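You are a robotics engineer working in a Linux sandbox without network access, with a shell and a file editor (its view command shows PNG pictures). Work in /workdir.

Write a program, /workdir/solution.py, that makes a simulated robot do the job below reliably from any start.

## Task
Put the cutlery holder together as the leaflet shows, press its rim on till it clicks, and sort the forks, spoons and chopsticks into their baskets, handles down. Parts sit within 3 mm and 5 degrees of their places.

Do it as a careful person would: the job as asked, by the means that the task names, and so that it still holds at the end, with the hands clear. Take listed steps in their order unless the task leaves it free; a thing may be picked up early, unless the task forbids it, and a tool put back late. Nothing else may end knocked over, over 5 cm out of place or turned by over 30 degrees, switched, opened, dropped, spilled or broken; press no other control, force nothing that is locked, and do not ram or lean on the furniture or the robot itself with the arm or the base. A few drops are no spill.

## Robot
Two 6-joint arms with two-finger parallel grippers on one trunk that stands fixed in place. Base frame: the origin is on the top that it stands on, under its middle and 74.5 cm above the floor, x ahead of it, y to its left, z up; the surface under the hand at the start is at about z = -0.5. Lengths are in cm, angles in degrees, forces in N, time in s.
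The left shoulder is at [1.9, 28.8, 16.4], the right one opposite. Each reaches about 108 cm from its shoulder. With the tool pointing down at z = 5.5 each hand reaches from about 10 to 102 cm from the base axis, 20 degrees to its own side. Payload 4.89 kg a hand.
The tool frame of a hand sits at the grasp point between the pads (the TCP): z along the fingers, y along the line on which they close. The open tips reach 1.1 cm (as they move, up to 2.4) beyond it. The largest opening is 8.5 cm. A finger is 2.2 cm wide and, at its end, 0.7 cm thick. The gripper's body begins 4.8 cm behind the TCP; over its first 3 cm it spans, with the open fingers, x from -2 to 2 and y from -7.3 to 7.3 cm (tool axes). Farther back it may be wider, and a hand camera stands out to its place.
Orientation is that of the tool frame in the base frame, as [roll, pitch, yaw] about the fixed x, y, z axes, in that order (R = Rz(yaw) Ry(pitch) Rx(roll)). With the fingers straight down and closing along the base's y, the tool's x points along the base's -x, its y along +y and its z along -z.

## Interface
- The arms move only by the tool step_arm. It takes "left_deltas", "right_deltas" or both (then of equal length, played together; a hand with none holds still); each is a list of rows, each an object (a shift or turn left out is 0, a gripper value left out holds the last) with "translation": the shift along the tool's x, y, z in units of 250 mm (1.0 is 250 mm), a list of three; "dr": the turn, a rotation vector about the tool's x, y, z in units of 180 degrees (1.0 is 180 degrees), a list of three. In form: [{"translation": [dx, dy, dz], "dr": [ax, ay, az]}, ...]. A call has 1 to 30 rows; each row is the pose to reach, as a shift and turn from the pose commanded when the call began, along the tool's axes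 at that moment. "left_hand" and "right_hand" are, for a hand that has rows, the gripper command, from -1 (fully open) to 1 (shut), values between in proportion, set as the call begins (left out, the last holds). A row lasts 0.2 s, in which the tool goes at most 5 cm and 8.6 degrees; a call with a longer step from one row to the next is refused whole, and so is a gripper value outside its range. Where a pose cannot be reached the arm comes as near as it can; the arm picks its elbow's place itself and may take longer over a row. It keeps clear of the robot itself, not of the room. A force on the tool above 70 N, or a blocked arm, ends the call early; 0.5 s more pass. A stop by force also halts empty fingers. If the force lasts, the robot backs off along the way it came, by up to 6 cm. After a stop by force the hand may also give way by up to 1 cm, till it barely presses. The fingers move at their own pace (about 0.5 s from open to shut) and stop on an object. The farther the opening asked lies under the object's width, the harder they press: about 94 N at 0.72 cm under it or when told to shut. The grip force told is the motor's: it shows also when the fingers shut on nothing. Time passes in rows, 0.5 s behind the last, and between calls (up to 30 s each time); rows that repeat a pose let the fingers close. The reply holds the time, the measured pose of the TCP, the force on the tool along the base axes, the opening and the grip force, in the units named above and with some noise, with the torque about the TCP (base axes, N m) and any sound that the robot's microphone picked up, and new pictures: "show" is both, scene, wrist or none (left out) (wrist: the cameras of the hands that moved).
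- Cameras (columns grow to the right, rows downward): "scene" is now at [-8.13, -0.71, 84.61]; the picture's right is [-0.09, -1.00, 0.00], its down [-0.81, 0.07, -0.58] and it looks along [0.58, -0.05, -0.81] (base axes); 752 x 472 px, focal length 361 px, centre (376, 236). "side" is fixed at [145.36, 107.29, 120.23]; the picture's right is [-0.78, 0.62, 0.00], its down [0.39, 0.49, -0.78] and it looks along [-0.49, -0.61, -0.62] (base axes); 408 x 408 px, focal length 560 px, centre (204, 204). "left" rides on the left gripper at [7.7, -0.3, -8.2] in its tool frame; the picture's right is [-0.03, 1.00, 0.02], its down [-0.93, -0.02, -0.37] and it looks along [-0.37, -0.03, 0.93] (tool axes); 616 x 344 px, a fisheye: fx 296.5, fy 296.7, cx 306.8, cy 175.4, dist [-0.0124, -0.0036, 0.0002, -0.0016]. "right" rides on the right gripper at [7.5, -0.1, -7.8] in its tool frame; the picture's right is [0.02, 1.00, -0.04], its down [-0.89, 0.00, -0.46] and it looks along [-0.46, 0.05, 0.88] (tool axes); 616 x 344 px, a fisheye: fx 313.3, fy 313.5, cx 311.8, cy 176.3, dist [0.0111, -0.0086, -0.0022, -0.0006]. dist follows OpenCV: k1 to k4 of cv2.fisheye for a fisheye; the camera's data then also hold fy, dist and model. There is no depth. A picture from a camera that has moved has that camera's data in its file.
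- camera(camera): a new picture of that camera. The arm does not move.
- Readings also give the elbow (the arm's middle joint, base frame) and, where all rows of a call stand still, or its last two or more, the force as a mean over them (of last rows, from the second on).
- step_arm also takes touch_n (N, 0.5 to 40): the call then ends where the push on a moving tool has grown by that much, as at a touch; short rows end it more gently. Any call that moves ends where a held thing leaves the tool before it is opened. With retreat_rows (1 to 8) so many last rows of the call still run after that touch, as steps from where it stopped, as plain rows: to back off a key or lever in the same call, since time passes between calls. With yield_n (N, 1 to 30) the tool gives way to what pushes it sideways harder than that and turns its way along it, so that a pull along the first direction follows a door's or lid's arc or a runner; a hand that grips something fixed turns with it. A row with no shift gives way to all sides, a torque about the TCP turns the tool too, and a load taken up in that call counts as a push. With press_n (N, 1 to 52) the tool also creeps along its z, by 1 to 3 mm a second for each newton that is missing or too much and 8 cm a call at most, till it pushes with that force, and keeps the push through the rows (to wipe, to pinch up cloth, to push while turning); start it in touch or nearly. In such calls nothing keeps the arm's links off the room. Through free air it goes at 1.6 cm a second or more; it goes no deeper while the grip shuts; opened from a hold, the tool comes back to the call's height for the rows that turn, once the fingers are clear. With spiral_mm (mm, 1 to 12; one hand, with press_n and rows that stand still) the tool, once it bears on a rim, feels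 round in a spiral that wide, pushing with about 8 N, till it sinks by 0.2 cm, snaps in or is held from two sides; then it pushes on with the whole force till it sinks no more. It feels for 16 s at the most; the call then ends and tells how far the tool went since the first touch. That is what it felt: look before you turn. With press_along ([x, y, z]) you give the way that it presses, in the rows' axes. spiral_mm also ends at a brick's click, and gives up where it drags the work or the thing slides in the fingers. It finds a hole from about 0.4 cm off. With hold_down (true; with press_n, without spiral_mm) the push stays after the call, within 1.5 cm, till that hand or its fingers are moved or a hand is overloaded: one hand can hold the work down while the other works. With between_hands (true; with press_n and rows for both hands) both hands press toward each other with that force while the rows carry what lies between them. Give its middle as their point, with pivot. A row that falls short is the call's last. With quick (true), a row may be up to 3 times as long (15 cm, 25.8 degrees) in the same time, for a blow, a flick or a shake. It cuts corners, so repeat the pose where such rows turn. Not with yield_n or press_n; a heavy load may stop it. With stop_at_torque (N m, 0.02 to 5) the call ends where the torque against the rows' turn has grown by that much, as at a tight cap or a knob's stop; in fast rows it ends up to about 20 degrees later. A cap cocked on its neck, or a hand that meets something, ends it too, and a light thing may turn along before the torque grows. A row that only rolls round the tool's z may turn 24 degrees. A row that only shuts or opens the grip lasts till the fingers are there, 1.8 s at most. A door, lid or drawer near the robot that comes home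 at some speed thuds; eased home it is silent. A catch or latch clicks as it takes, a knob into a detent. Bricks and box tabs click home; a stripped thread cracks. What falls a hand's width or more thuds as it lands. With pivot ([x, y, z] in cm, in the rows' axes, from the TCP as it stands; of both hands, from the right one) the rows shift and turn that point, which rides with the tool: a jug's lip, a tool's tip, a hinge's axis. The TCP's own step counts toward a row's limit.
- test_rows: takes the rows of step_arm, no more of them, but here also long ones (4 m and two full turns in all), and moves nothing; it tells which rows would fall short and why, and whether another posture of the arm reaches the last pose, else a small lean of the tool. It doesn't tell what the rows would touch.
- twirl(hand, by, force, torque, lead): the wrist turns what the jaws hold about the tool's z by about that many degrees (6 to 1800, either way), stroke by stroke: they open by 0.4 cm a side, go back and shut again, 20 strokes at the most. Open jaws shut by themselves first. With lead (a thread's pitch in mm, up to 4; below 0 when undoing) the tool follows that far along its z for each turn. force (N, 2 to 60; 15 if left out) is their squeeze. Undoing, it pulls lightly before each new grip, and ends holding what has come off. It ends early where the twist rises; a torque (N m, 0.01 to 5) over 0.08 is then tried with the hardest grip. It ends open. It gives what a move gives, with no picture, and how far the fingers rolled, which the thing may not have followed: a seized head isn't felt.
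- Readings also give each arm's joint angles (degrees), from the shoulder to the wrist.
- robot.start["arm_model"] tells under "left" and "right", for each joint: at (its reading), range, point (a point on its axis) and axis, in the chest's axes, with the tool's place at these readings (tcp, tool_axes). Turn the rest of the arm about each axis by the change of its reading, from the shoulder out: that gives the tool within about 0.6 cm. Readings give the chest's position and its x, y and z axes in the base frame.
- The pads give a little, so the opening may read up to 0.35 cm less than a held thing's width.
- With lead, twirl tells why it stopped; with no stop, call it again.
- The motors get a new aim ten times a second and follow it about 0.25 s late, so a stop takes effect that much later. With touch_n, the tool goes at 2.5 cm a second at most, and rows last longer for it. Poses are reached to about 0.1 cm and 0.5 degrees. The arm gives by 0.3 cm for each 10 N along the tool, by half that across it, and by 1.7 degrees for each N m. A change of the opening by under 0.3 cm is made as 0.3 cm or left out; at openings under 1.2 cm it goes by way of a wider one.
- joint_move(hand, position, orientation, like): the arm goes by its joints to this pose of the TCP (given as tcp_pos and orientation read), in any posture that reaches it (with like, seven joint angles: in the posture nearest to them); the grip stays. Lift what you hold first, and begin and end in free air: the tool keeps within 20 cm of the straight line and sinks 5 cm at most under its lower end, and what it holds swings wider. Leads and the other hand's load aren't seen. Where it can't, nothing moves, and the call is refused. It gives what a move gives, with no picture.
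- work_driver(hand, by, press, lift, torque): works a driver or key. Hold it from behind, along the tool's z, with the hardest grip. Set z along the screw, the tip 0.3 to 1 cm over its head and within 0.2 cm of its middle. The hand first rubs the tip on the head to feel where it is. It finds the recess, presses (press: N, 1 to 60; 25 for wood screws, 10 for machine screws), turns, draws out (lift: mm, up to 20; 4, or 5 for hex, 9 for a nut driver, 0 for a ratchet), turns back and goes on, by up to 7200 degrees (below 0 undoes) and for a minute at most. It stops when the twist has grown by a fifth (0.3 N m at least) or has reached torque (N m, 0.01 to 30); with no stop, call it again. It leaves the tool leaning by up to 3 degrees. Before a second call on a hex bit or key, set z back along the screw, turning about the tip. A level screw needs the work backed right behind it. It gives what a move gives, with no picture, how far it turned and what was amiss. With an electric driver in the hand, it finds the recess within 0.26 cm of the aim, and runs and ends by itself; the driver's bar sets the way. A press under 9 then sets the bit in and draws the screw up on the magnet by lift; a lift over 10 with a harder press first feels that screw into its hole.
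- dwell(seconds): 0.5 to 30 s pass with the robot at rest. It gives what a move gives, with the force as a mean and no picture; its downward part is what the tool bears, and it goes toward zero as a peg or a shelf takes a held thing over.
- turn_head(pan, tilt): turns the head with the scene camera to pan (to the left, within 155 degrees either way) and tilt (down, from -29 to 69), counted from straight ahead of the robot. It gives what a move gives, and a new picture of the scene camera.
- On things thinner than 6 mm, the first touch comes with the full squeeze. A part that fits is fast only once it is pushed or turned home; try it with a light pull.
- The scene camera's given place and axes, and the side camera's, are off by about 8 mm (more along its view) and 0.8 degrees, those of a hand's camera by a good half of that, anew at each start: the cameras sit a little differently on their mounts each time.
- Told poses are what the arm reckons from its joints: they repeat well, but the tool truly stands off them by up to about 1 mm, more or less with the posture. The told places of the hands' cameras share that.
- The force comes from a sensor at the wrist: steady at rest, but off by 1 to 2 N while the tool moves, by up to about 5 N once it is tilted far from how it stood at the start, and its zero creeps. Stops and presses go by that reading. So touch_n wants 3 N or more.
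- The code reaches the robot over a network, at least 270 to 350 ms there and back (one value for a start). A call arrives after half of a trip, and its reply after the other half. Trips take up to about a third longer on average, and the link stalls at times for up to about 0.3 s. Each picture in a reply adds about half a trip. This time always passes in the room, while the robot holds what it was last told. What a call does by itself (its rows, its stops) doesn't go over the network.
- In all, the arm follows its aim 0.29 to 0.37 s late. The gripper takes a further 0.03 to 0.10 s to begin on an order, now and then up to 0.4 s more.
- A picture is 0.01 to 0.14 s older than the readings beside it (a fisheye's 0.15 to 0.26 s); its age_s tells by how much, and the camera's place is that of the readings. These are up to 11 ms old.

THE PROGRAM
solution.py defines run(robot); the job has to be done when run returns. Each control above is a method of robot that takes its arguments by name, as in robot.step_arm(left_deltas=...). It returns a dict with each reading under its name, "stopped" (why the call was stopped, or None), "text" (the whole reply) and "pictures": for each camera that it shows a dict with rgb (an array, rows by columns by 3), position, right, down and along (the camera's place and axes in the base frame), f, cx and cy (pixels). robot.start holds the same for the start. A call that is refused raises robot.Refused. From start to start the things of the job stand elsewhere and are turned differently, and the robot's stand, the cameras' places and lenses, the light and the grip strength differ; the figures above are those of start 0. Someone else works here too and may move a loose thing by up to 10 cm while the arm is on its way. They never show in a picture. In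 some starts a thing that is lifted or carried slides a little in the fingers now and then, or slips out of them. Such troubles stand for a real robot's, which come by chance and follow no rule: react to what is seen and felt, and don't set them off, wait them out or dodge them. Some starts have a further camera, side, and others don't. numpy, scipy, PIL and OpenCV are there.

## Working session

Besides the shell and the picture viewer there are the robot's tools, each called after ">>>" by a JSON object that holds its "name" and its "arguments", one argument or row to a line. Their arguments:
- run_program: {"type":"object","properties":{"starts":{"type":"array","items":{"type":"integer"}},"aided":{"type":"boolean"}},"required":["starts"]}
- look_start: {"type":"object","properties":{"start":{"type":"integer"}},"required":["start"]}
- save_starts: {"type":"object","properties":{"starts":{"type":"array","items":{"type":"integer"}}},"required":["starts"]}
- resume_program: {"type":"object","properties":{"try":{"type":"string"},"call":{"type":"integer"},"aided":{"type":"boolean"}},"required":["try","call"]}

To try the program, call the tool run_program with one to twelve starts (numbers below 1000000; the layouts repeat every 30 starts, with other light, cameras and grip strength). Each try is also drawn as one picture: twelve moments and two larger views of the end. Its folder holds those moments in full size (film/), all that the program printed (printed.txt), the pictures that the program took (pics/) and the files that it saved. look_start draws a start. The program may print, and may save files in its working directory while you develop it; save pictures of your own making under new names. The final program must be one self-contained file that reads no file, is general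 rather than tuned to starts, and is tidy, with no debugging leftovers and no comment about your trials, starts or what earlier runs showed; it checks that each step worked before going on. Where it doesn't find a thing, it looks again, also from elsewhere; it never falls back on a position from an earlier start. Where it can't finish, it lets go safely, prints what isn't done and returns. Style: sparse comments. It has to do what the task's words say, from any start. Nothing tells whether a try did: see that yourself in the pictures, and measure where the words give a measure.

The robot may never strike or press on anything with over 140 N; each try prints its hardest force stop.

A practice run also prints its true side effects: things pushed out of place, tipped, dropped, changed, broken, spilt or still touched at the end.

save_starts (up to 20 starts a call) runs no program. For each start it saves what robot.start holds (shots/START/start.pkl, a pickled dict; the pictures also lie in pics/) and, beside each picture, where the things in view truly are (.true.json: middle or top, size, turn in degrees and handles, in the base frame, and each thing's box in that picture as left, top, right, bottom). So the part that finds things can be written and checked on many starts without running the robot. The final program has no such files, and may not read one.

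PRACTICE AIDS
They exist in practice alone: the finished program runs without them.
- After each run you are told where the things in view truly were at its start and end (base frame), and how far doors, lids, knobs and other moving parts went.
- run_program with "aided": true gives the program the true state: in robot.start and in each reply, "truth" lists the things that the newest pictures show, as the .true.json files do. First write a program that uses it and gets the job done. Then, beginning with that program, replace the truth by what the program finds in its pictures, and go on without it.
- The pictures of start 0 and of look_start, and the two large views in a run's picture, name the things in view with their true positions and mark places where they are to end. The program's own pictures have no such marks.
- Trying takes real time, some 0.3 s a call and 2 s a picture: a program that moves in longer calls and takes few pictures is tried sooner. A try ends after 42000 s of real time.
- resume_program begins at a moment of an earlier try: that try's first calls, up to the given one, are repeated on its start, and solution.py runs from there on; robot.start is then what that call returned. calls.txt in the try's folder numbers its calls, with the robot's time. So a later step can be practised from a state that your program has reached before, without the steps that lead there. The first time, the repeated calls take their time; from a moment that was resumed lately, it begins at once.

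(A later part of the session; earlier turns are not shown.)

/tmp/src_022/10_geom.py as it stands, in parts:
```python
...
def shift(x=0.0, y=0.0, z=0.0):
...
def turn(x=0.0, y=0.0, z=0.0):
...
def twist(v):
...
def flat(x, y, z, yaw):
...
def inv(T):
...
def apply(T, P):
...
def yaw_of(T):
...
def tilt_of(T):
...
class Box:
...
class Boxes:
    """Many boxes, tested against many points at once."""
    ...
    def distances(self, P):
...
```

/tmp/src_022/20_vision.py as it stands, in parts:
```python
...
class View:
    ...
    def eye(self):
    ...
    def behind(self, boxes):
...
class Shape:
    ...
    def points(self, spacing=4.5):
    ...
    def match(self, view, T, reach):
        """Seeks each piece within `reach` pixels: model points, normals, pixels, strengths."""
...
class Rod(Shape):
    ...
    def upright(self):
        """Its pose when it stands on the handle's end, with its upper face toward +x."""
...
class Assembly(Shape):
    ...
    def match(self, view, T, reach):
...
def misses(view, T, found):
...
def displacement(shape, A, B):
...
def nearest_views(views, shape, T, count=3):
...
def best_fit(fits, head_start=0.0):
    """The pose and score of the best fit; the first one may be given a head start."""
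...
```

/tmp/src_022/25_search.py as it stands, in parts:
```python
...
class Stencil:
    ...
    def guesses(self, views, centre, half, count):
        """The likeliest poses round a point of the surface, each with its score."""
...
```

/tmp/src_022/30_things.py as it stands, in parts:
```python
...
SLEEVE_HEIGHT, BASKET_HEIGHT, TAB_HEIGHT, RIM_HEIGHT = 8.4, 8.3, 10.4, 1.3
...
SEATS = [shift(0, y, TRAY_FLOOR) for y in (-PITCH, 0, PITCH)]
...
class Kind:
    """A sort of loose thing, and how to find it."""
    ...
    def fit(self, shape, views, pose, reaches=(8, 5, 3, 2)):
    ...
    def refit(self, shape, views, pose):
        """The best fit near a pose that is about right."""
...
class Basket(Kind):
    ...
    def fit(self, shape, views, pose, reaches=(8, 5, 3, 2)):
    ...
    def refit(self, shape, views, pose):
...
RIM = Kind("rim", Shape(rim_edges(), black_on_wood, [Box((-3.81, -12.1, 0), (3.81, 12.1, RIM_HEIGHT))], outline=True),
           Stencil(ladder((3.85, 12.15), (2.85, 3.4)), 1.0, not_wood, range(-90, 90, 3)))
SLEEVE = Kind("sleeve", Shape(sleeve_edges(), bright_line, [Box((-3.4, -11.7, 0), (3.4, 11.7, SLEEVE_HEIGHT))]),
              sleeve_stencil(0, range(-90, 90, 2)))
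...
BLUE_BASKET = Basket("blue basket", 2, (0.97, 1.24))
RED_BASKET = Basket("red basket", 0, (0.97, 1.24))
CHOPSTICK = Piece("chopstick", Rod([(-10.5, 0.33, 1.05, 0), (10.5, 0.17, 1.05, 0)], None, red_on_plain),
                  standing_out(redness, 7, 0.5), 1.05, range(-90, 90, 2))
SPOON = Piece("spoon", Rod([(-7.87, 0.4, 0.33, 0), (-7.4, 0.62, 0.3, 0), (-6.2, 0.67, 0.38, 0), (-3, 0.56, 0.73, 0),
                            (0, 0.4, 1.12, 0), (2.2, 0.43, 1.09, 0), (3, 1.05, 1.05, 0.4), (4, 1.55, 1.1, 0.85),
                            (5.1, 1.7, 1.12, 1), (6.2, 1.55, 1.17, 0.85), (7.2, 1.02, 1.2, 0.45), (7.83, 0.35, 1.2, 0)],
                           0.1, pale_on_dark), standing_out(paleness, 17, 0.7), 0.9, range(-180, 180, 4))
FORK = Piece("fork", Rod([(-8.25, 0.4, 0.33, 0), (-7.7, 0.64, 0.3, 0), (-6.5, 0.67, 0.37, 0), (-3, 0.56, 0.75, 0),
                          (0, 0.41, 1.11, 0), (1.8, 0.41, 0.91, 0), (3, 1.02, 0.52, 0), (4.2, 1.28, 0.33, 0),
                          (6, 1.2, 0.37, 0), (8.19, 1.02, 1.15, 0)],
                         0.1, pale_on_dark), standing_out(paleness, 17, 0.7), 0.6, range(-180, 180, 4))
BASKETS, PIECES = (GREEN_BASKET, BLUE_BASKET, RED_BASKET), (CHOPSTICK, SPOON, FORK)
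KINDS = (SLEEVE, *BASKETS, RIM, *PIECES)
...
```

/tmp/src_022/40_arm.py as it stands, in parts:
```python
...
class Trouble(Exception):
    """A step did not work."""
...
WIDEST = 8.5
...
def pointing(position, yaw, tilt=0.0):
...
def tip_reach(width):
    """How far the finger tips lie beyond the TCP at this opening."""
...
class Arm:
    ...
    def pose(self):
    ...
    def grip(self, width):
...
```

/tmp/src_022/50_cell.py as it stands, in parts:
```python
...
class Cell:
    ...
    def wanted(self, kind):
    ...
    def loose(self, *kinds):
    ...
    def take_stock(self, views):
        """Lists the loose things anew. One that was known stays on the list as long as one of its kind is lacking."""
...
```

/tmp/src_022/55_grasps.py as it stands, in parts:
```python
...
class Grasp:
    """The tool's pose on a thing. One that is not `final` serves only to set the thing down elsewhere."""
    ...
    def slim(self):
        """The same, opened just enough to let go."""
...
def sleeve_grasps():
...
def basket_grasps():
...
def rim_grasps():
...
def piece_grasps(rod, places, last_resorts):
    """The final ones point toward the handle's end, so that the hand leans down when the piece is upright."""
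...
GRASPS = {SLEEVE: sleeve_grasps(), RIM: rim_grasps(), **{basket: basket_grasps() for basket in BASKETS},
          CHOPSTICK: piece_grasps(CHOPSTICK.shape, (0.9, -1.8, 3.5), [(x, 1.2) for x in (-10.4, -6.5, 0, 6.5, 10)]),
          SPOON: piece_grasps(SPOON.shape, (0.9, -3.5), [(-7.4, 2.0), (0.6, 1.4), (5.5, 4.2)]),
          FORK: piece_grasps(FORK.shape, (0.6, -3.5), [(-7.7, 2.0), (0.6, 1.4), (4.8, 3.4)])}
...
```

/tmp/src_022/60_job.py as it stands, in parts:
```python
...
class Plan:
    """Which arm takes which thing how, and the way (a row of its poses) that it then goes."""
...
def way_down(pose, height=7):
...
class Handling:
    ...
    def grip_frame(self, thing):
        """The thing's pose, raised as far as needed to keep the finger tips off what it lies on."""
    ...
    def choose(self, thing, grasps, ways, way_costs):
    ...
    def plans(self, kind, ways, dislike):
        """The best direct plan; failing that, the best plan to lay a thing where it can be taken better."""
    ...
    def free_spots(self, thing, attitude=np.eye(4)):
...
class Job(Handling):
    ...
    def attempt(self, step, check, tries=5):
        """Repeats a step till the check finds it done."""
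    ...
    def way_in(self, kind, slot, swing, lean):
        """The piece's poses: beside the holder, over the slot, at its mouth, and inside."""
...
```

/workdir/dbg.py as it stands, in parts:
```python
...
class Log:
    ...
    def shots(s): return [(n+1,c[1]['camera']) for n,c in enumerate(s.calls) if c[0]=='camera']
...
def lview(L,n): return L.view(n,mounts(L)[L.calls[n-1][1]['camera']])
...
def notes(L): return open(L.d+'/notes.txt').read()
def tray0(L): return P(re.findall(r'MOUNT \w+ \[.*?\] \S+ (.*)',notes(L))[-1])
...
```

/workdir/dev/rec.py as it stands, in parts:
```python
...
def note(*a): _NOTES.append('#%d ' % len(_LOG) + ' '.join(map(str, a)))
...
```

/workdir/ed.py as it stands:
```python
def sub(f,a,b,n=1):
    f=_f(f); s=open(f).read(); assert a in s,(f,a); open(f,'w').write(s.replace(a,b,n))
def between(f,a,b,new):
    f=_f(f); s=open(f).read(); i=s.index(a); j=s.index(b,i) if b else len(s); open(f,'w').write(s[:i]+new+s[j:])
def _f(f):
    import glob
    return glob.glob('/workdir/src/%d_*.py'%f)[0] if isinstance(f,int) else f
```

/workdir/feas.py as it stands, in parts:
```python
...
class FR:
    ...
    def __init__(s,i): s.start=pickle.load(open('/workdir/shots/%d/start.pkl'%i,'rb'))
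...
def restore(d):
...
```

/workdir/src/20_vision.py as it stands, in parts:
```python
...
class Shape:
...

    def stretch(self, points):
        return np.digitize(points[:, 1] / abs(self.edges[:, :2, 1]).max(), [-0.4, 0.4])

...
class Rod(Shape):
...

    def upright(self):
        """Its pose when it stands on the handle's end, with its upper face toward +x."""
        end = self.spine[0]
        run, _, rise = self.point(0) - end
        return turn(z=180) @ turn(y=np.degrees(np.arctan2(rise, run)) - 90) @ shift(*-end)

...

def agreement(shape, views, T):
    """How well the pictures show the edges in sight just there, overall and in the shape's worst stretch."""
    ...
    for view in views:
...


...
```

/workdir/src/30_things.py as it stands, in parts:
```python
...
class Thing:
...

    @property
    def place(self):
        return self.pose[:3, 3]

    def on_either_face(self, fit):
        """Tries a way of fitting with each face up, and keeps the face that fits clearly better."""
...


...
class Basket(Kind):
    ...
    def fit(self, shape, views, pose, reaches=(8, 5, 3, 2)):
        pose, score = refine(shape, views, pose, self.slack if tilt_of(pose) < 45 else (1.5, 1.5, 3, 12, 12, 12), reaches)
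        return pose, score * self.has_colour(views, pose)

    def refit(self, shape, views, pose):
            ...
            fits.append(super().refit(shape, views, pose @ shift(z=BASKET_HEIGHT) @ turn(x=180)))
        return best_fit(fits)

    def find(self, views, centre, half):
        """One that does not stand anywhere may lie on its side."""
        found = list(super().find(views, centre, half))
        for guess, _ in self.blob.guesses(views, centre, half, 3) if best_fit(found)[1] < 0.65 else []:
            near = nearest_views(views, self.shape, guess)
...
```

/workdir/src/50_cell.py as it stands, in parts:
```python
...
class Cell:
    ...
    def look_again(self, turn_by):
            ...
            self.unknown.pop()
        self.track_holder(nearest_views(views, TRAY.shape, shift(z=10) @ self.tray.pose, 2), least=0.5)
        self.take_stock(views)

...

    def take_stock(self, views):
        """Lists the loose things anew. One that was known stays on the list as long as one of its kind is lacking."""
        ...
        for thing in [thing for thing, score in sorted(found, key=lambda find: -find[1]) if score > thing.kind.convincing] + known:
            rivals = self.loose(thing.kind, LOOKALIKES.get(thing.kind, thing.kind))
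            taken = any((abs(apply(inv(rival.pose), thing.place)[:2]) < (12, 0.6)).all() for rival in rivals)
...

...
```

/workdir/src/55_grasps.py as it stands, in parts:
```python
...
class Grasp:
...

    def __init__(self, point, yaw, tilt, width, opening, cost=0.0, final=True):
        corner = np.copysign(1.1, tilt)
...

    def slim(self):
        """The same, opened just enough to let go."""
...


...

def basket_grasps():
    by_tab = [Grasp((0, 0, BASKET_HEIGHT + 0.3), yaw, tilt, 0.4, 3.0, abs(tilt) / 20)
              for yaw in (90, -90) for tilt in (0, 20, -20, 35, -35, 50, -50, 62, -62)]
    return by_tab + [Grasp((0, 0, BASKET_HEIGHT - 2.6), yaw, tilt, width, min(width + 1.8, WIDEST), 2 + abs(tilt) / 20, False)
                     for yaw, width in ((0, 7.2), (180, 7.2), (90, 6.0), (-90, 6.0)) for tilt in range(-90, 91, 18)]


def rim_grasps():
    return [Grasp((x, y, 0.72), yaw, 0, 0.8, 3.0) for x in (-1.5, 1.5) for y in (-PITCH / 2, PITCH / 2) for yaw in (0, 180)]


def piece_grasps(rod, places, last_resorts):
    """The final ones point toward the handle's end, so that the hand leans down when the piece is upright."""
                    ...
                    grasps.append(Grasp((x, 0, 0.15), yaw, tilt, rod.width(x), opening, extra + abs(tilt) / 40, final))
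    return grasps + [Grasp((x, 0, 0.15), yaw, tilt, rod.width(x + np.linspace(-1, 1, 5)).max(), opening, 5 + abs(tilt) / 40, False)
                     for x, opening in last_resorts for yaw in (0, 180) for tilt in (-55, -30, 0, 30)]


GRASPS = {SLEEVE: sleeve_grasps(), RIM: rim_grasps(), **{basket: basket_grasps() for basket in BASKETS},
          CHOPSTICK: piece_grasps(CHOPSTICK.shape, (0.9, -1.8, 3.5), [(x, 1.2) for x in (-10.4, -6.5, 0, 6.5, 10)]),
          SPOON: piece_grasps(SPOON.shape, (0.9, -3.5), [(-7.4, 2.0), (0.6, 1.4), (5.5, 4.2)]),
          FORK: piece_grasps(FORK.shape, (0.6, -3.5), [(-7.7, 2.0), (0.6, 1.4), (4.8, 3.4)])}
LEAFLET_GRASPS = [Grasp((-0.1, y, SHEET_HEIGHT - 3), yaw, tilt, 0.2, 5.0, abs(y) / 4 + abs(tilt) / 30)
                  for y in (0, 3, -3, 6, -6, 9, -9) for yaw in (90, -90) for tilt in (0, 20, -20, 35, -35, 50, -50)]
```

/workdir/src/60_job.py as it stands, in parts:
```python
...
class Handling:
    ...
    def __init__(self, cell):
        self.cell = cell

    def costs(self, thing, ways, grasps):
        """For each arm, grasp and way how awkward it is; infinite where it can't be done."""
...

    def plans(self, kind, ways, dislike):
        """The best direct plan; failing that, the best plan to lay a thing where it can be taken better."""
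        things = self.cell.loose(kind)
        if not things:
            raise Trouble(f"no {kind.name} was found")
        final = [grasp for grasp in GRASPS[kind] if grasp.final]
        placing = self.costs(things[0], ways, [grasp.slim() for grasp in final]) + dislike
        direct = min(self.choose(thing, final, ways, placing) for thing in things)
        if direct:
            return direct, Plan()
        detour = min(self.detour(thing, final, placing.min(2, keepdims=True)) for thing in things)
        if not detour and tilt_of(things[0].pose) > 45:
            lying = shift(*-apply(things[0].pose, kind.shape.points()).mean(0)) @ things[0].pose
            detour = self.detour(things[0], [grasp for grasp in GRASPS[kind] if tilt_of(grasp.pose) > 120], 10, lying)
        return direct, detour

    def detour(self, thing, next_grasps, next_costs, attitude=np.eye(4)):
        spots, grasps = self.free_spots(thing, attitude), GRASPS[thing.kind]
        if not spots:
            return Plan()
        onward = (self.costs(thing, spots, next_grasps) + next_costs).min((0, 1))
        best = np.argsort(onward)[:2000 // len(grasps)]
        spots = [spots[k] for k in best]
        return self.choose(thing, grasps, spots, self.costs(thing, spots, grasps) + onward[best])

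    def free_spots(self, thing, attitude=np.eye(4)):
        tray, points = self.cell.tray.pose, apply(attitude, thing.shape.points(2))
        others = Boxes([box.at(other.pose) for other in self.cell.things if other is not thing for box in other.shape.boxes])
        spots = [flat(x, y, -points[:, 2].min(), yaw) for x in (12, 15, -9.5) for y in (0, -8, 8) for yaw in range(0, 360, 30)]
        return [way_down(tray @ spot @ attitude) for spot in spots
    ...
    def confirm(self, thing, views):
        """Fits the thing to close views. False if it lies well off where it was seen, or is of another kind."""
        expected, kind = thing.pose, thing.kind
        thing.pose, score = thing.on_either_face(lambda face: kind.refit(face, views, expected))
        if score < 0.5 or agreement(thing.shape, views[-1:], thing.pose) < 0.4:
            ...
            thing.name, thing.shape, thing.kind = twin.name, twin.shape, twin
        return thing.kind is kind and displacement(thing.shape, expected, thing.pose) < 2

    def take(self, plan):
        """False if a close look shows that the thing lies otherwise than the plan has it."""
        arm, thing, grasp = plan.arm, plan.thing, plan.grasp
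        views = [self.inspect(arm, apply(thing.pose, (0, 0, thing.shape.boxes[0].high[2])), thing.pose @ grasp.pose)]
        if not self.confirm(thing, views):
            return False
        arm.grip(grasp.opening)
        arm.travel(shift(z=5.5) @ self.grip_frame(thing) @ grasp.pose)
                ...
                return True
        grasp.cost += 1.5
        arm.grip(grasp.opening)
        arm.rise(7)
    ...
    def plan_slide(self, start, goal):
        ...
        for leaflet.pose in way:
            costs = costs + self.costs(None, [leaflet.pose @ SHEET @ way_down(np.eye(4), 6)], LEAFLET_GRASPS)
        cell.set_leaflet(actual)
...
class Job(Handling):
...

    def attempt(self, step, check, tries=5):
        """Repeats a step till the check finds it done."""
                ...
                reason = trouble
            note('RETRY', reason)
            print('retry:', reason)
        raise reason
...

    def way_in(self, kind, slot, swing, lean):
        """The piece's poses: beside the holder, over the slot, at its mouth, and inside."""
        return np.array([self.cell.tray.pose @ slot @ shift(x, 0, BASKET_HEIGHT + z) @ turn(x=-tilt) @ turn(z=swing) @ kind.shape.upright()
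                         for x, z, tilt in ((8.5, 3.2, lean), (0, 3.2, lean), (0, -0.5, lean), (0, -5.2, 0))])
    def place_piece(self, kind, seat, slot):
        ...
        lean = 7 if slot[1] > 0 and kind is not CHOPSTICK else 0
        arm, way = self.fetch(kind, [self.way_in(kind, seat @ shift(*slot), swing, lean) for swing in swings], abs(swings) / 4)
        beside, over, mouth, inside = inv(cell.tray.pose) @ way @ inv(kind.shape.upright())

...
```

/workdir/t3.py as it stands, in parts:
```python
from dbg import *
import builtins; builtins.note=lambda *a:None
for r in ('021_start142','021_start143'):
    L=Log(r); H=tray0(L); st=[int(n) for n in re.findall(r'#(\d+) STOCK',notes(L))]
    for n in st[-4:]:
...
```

```bash
cd /workdir && cat > /tmp/e.py <<'EOF'
from ed import *
# evidence
between(20,'def agreement(','LEVEL = ','''def hits_of(shape, views, T):
    """For each piece of edge in sight, how well the pictures show it just there, and the stretch it belongs to."""
    hits, places = [np.zeros(0)], [np.zeros(0)]
    for view in views:
        found = shape.match(view, T, 4)
        leeway = (0.08 * view.focal[0] / np.linalg.norm(apply(T, found[0]) - view.eye, axis=1)).clip(1.3, 3)
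        hits.append(np.exp(-(misses(view, T, found) / leeway) ** 2) * (found[3] / 12).clip(0, 1))
        places.append(shape.stretch(found[0]))
    return np.concatenate(hits), np.concatenate(places)


def agreement(shape, views, T):
    hits, places = hits_of(shape, views, T)
    if len(hits) < 8:
        return 0.0
    return 0.6 * hits.mean() + 0.4 * min(np.r_[hits[places == k], 0.5].mean() for k in np.unique(places))


''')
sub(20,'''    def stretch(self, points):
        return np.digitize(points[:, 1]''','''    def upright(self):
        return np.eye(4)

    def stretch(self, points):
        return np.digitize(points[:, 1]''')
sub(30,'''        return best_fit(fits)

    def find(self, views, centre, half):
        """One that does not stand anywhere may lie on its side."""
        found = list(super().find(views, centre, half))
''','''        return max(fits, key=lambda fit: (hits_of(shape, views, fit[0])[0] - 0.4).sum())

    def find(self, views, centre, half):
        """One that does not stand on the table may be caught on top of the sleeve, or lie on its side."""
        found = list(super().find(views, centre, half))
        if best_fit(found)[1] < 0.65:
            found += super().find(views, centre + (0, 0, SLEEVE_HEIGHT), (5, 13))
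''')
sub(30,'(1.5, 1.5, 3, 12, 12, 12)','(1.5, 1.5, 3, 12, 12, 3)')
sub(30,'''    def on_either_face(''','''    @property
    def middle(self):
        return apply(self.pose, self.shape.points()).mean(0)

    def on_either_face(''')
between(50,'    def take_stock(','            rivals = ','''    def take_stock(self, views, least=1.0):
        """Lists the loose things anew. Where a kind is lacking, known things stay on the list, and then doubtful finds count too."""
        known = self.loose(*KINDS)
        self.things = [thing for thing in self.things if thing not in known]
        found = [find for kind in KINDS if self.wanted(kind) for find in kind.find(views, self.tray.place, (32, 62))]
        found = sorted((find for find in found if (Boxes(self.screens).distances(find[0].middle) > 0).all()), key=lambda find: -find[1])
        sure = [thing for thing, score in found if score > thing.kind.convincing]
        for thing in sure + known + [thing for thing, score in found if score > least]:
''')
sub(50,'''least=0.5)
        self.take_stock(views)''','''least=0.5)
        self.take_stock(views, least=0.46)''')
# grasps
between(55,'    def __init__(self, point','    def slim','''    def __init__(self, point, yaw, tilt, width, opening, cost=0.0, final=True, roll=0):
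        corner = np.copysign(1.1, tilt)
        self.pose = (flat(*point, yaw) @ turn(x=roll) @ shift(corner * (abs(tilt) / 45 - 1)) @ pointing((0, 0, 0), 0, tilt)
                     @ shift(-corner, 0, -tip_reach(width)))
        self.point, self.width, self.opening, self.cost, self.final = point, width, opening, cost + abs(roll) / 4, final

    def suits(self, shape):
        return not isinstance(shape, Rod) or shape.point(self.point[0])[2] > 1.4 * (self.point[2] - 0.1)

''')
sub(55,'''2 + abs(tilt) / 20, False)
                     for yaw, width in ((0, 7.2), (180, 7.2), (90, 6.0), (-90, 6.0)) for tilt in range(-90, 91, 18)]''',
'''2 + abs(tilt) / 20, False, roll)
                     for yaw, width in ((0, 7.2), (180, 7.2), (90, 6.0), (-90, 6.0)) for tilt in range(-90, 91, 18) for roll in (0,)]''')
between(55,'def basket_grasps','def rim_grasps','''def basket_grasps():
    """By the tab; or by the body, which also serves to lift one that lies on its side."""
    grasps = [Grasp((0, 0, BASKET_HEIGHT + 0.3), yaw, tilt, 0.4, 3.0, abs(tilt) / 20)
              for yaw in (90, -90) for tilt in (0, 20, -20, 35, -35, 50, -50, 62, -62)]
    for yaw, width in ((0, 7.2), (180, 7.2), (90, 6.0), (-90, 6.0)):
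        for tilt in range(-126, 127, 18):
            grasps += [Grasp((0, 0, BASKET_HEIGHT - (2.6 if abs(tilt) <= 90 else 4.5)), yaw + skew, tilt, width, min(width + 1.8, WIDEST),
                             2 + abs(tilt) / 20 + abs(skew) / 3, False) for skew in ((0, 10, -10) if abs(tilt) > 50 else (0,))]
    return grasps


''')
between(55,'    return grasps + [Grasp((x, 0, 0.15)','GRASPS = {','''    for x, opening, roll in last_resorts:
        point, width = (x, 0, 0.15 + (opening / 2 + 0.7) * np.radians(roll)), rod.width(x + np.linspace(-1, 1, 5)).max()
        grasps += [Grasp(point, yaw, tilt, width, opening, 5 + abs(tilt) / 40, False, lean)
                   for yaw in (0, 180) for tilt in (-55, -30, 0, 30) for lean in {roll, -roll}]
    return grasps


''')
between(55,'GRASPS = {','LEAFLET_GRASPS','''GRASPS = {SLEEVE: sleeve_grasps(), RIM: rim_grasps(), **{basket: basket_grasps() for basket in BASKETS},
          CHOPSTICK: piece_grasps(CHOPSTICK.shape, (0.9, -1.8, 3.5), [(x, 1.2, 0) for x in (-10.4, -6.5, 0, 6.5, 10)]),
          SPOON: piece_grasps(SPOON.shape, (0.9, -3.5), [(-7.4, 2.0, 0), (-7.4, 2.0, 18), (0.6, 1.4, 0), (0.6, 1.5, 25), (5.5, 4.2, 0)]),
          FORK: piece_grasps(FORK.shape, (0.6, -3.5), [(-7.7, 2.0, 0), (-7.7, 2.0, 18), (0.3, 1.4, 0), (0.3, 1.5, 25), (4.8, 3.4, 0)])}
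''')
# planning
between(60,'    def plans(','    def free_spots','''    def plans(self, kind, ways, dislike):
        """The best direct plan; failing that, the best plan to lay a thing where it can be taken better."""
        things = self.cell.loose(kind)
        if not things:
            raise Trouble(f"no {kind.name} was found")
        final, placing = [grasp for grasp in GRASPS[kind] if grasp.final], {}
        for shape, thing in {thing.shape: thing for thing in things}.items():
            placing[shape] = self.costs(thing, ways @ shape.upright(), [grasp.slim() for grasp in final]) + dislike
        direct = min(self.choose(thing, final, ways, placing[thing.shape]) for thing in things)
        if direct:
            return direct, Plan()
        detour = min(self.detour(thing, final, placing[thing.shape].min(2, keepdims=True)) for thing in things)
        if not detour and tilt_of(things[0].pose) > 45:
            righting = [grasp for grasp in GRASPS[kind] if tilt_of(grasp.pose) > 120]
            detour = self.detour(things[0], righting, 10, shift(*-things[0].middle) @ things[0].pose)
        return direct, detour

    def detour(self, thing, next_grasps, next_costs, attitude=np.eye(4)):
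        spots, grasps = self.free_spots(thing, attitude), [grasp for grasp in GRASPS[thing.kind] if grasp.suits(thing.shape)]
        taking = self.costs(thing, [way_down(self.grip_frame(thing))], grasps).min((0, 2))
        grasps = [grasp for grasp, cost in zip(grasps, taking) if np.isfinite(cost)]
        if not spots or not grasps:
            return Plan()
        onward = (self.costs(thing, spots, next_grasps) + next_costs).min((0, 1))
        best = np.argsort(onward)[:max(12, 1000 // len(grasps))]
        spots = [spots[k] for k in best]
        return self.choose(thing, grasps, spots, self.costs(thing, spots, grasps) + onward[best])

''')
sub(60,'''        expected, kind = thing.pose, thing.kind
        thing.pose, score = thing.on_either_face''','''        expected, shape, kind = thing.pose, thing.shape, thing.kind
        thing.pose, score = thing.on_either_face''')
sub(60,'return thing.kind is kind and displacement(thing.shape, expected, thing.pose) < 2','return thing.shape is shape and displacement(shape, expected, thing.pose) < 2')
sub(60,'False if it lies well off where it was seen, or is of another kind.','False if it lies well off where it was seen, on its other face, or is of another kind.')
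sub(60,' @ turn(x=-tilt) @ turn(z=swing) @ kind.shape.upright()',' @ turn(x=-tilt) @ turn(z=swing)')
sub(60,'def way_in(self, kind, slot, swing, lean):','def way_in(self, slot, swing, lean):')
sub(60,'"""The piece\'s poses: beside','"""An upright piece\'s poses: beside')
sub(60,'self.way_in(kind, seat @','self.way_in(seat @')
sub(60,'inv(cell.tray.pose) @ way @ inv(kind.shape.upright())','inv(cell.tray.pose) @ way')
# a grasp that led to trouble is liked less
sub(60,'''        self.cell = cell

    def costs''','''        self.cell, self.last_grasp = cell, None

    def costs''')
sub(60,'''        arm, thing, grasp = plan.arm, plan.thing, plan.grasp
        views''','''        arm, thing, grasp, self.last_grasp = plan.arm, plan.thing, plan.grasp, plan.grasp
        views''')
sub(60,'''        grasp.cost += 1.5
        arm.grip(grasp.opening)''','''        arm.grip(grasp.opening)''')
sub(60,'def attempt(self, step, check, tries=5):','def attempt(self, step, check, tries=8):')
sub(60,'''            note('RETRY', reason)
            print''','''            if self.last_grasp:
                self.last_grasp.cost += 1.5
                self.last_grasp = None
            note('RETRY', reason)
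            print''')
EOF
PYTHONPATH=/workdir python /tmp/e.py
cat > t6.py <<'EOF'
from feas import *
import builtins; builtins.note=lambda *a:None
def d(T): return '%s axis %s up %s'%(apply(T,(0,0,5.2)).round(1),T[:3,2].round(2),T[2,:2].round(2))
c=restore('022_start150'); J=Job(c); t0=time.time(); p=min(J.plans(RED_BASKET,[way_down(c.tray.pose@SEATS[2]@flat(0,0,8.9,y),2.5) for y in (0,180)],0)); print(p.cost,p and d(p.way[-1]),time.time()-t0)
L=Log('022_start156'); H=tray0(L); k=BLUE_BASKET
for n in (214,234,254):
    V=[lview(L,j) for j in [j for j,h in L.shots() if j<=n][-6:]]; t,s=best_fit(k.find(V,H[:3,3],(32,62))); T,s2=k.refit(k.shape,[lview(L,n+2)],t.pose); print(n,d(t.pose),'%.2f'%s,'->',d(T),'%.2f'%s2)
L=Log('022_start146'); H=tray0(L); k=RED_BASKET
for n in [int(n) for n in re.findall(r'#(\d+) STOCK',notes(L))][-4:]:
    V=[lview(L,j).behind([Box((-3.3,-11.7,0),(3.3,11.7,8.4),H)]) for j in [j for j,h in L.shots() if j<=n][-6:]]; t,s=best_fit(k.find(V,H[:3,3],(32,62))); print(n,d(t.pose),'%.2f'%s)
EOF
export OMP_NUM_THREADS=1; (timeout 400 python t6.py & timeout 400 python t3.py | cut -c1-75 > /tmp/t3.txt; wait); cat /tmp/t3.txt
```

```text
20.838335744502572 [64.4  7.8  5.5] axis [0. 0. 1.] up [0. 0.] 0.8394334316253662
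214 [ 25.6 -24.4   3.7] axis [0.14 0.99 0.01] up [-0.3   0.95] 0.79 -> [ 25.6 -24.3   4.3] axis [ 0.15  0.99 -0.  ] up [-0.31  0.95] 0.62
234 [ 25.7 -24.5   3.9] axis [0.15 0.99 0.02] up [-0.29  0.96] 0.70 -> [ 25.6 -24.4   4.2] axis [0.16 0.99 0.  ] up [-0.3   0.95] 0.73
254 [ 25.6 -24.5   3.7] axis [0.15 0.99 0.02] up [-0.3   0.95] 0.74 -> [ 25.6 -24.4   4.2] axis [ 0.15  0.99 -0.  ] up [-0.31  0.95] 0.67
232 [49.6 -2.7 14.3] axis [-0.03 -0.02  1.  ] up [-0.02 -0.03] 0.39
250 [36.4 25.9  5.3] axis [-0.27  0.02  0.96] up [ 0.27 -0.01] 0.50
268 [36.2 26.6  4.6] axis [-0.01  0.37  0.93] up [-0.06 -0.37] 0.46
286 [48.   3.7  5.5] axis [0.12 0.04 0.99] up [-0.12 -0.05] 0.33
021_start142 156 [ 41.8 -49.2   2.7] tilt 89 x-up 1.00 dir -12 0.77 | [30.7
021_start142 174 [ 41.8 -49.    2.8] tilt 89 x-up 1.00 dir -13 0.73 | [ 42.
021_start142 192 [ 41.8 -49.2   2.7] tilt 90 x-up 1.00 dir -12 0.81 | [ 41.
021_start142 210 [ 41.8 -49.2   2.7] tilt 90 x-up 1.00 dir -12 0.77 | [46.9
021_start143 183 [47.6 28.9  4.2] tilt 86 x-up 1.00 dir -25 0.78 | [54.   0
021_start143 201 [47.6 29.   4.1] tilt 86 x-up 0.99 dir -25 0.70 | [32.9 17
021_start143 219 [47.6 28.9  4.2] tilt 86 x-up 1.00 dir -25 0.74 | [47.6 28
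021_start143 237 [47.6 28.9  4.2] tilt 85 x-up 0.99 dir -26 0.75 | [29.7 53
```

```bash
cd /workdir && cat > t6.py <<'EOF'
from feas import *
import builtins; builtins.note=lambda *a:None
def d(T): return '%s tilt %.0f yaw %.0f'%(apply(T,(0,0,5.2)).round(1),tilt_of(T),yaw_of(T))
L=Log('022_start146'); H=tray0(L); k=RED_BASKET
for n in [int(n) for n in re.findall(r'#(\d+) STOCK',notes(L))][-4:]:
    V=[lview(L,j).behind([Box((-3.3,-11.7,0),(3.3,11.7,8.4),H)]) for j in [j for j,h in L.shots() if j<=n][-6:]]; s=''
    for z in (8.4,7.2):
        g=k.stencil.guesses(V,H[:3,3]+(0,0,z),(5,13),2); s+=' g %s %.2f'%(g[0][0][:2,3].round(1),g[0][1])
        t,sc=best_fit(Kind.find(k,V,H[:3,3]+(0,0,z),(5,13))); s+=' %s %.2f |'%(d(t.pose),sc)
    N=nearest_views(V,k.shape,shift(50.8,3.1,8)); T,sc=best_fit(k.fit(k.shape,N,twist([50.8,3.1,13,a,b,0])@flat(0,0,-5.2,y),(14,9,5,3,2)) for a in (-20,0,20) for b in (-20,0,20) for y in (44,-46))
    print(n,s,d(T),'%.2f'%sc)
EOF
timeout 400 python t6.py
```

```text
232  g [49.7  5.9] 0.22 [49.6 -2.7 14.3] tilt 2 yaw 157 0.39 | g [52.2  1.4] 0.21 [49.4  2.3 13. ] tilt 4 yaw 70 0.39 | [50.8  3.7 14. ] tilt 23 yaw -47 0.35
250  g [49.4  7.4] 0.23 [47.5  8.7 14.4] tilt 4 yaw 71 0.29 | g [49.9  8.4] 0.21 [51.8  1.2 13.1] tilt 7 yaw 73 0.28 | [50.9  3.4 13.2] tilt 37 yaw 43 0.31
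268  g [54.9  4.6] 0.24 [51.5  3.8 13.3] tilt 21 yaw 46 0.37 | g [54.4  5.4] 0.20 [51.  -1.9 12.7] tilt 7 yaw 160 0.35 | [51.2  3.2 13.4] tilt 39 yaw 33 0.38
286  g [49.4  3.4] 0.21 [49.4  2.7 14.2] tilt 10 yaw 80 0.28 | g [49.9  4.9] 0.20 [49.6 -0.3 12.9] tilt 6 yaw 22 0.36 | [50.9  3.2 13. ] tilt 32 yaw 37 0.36
```

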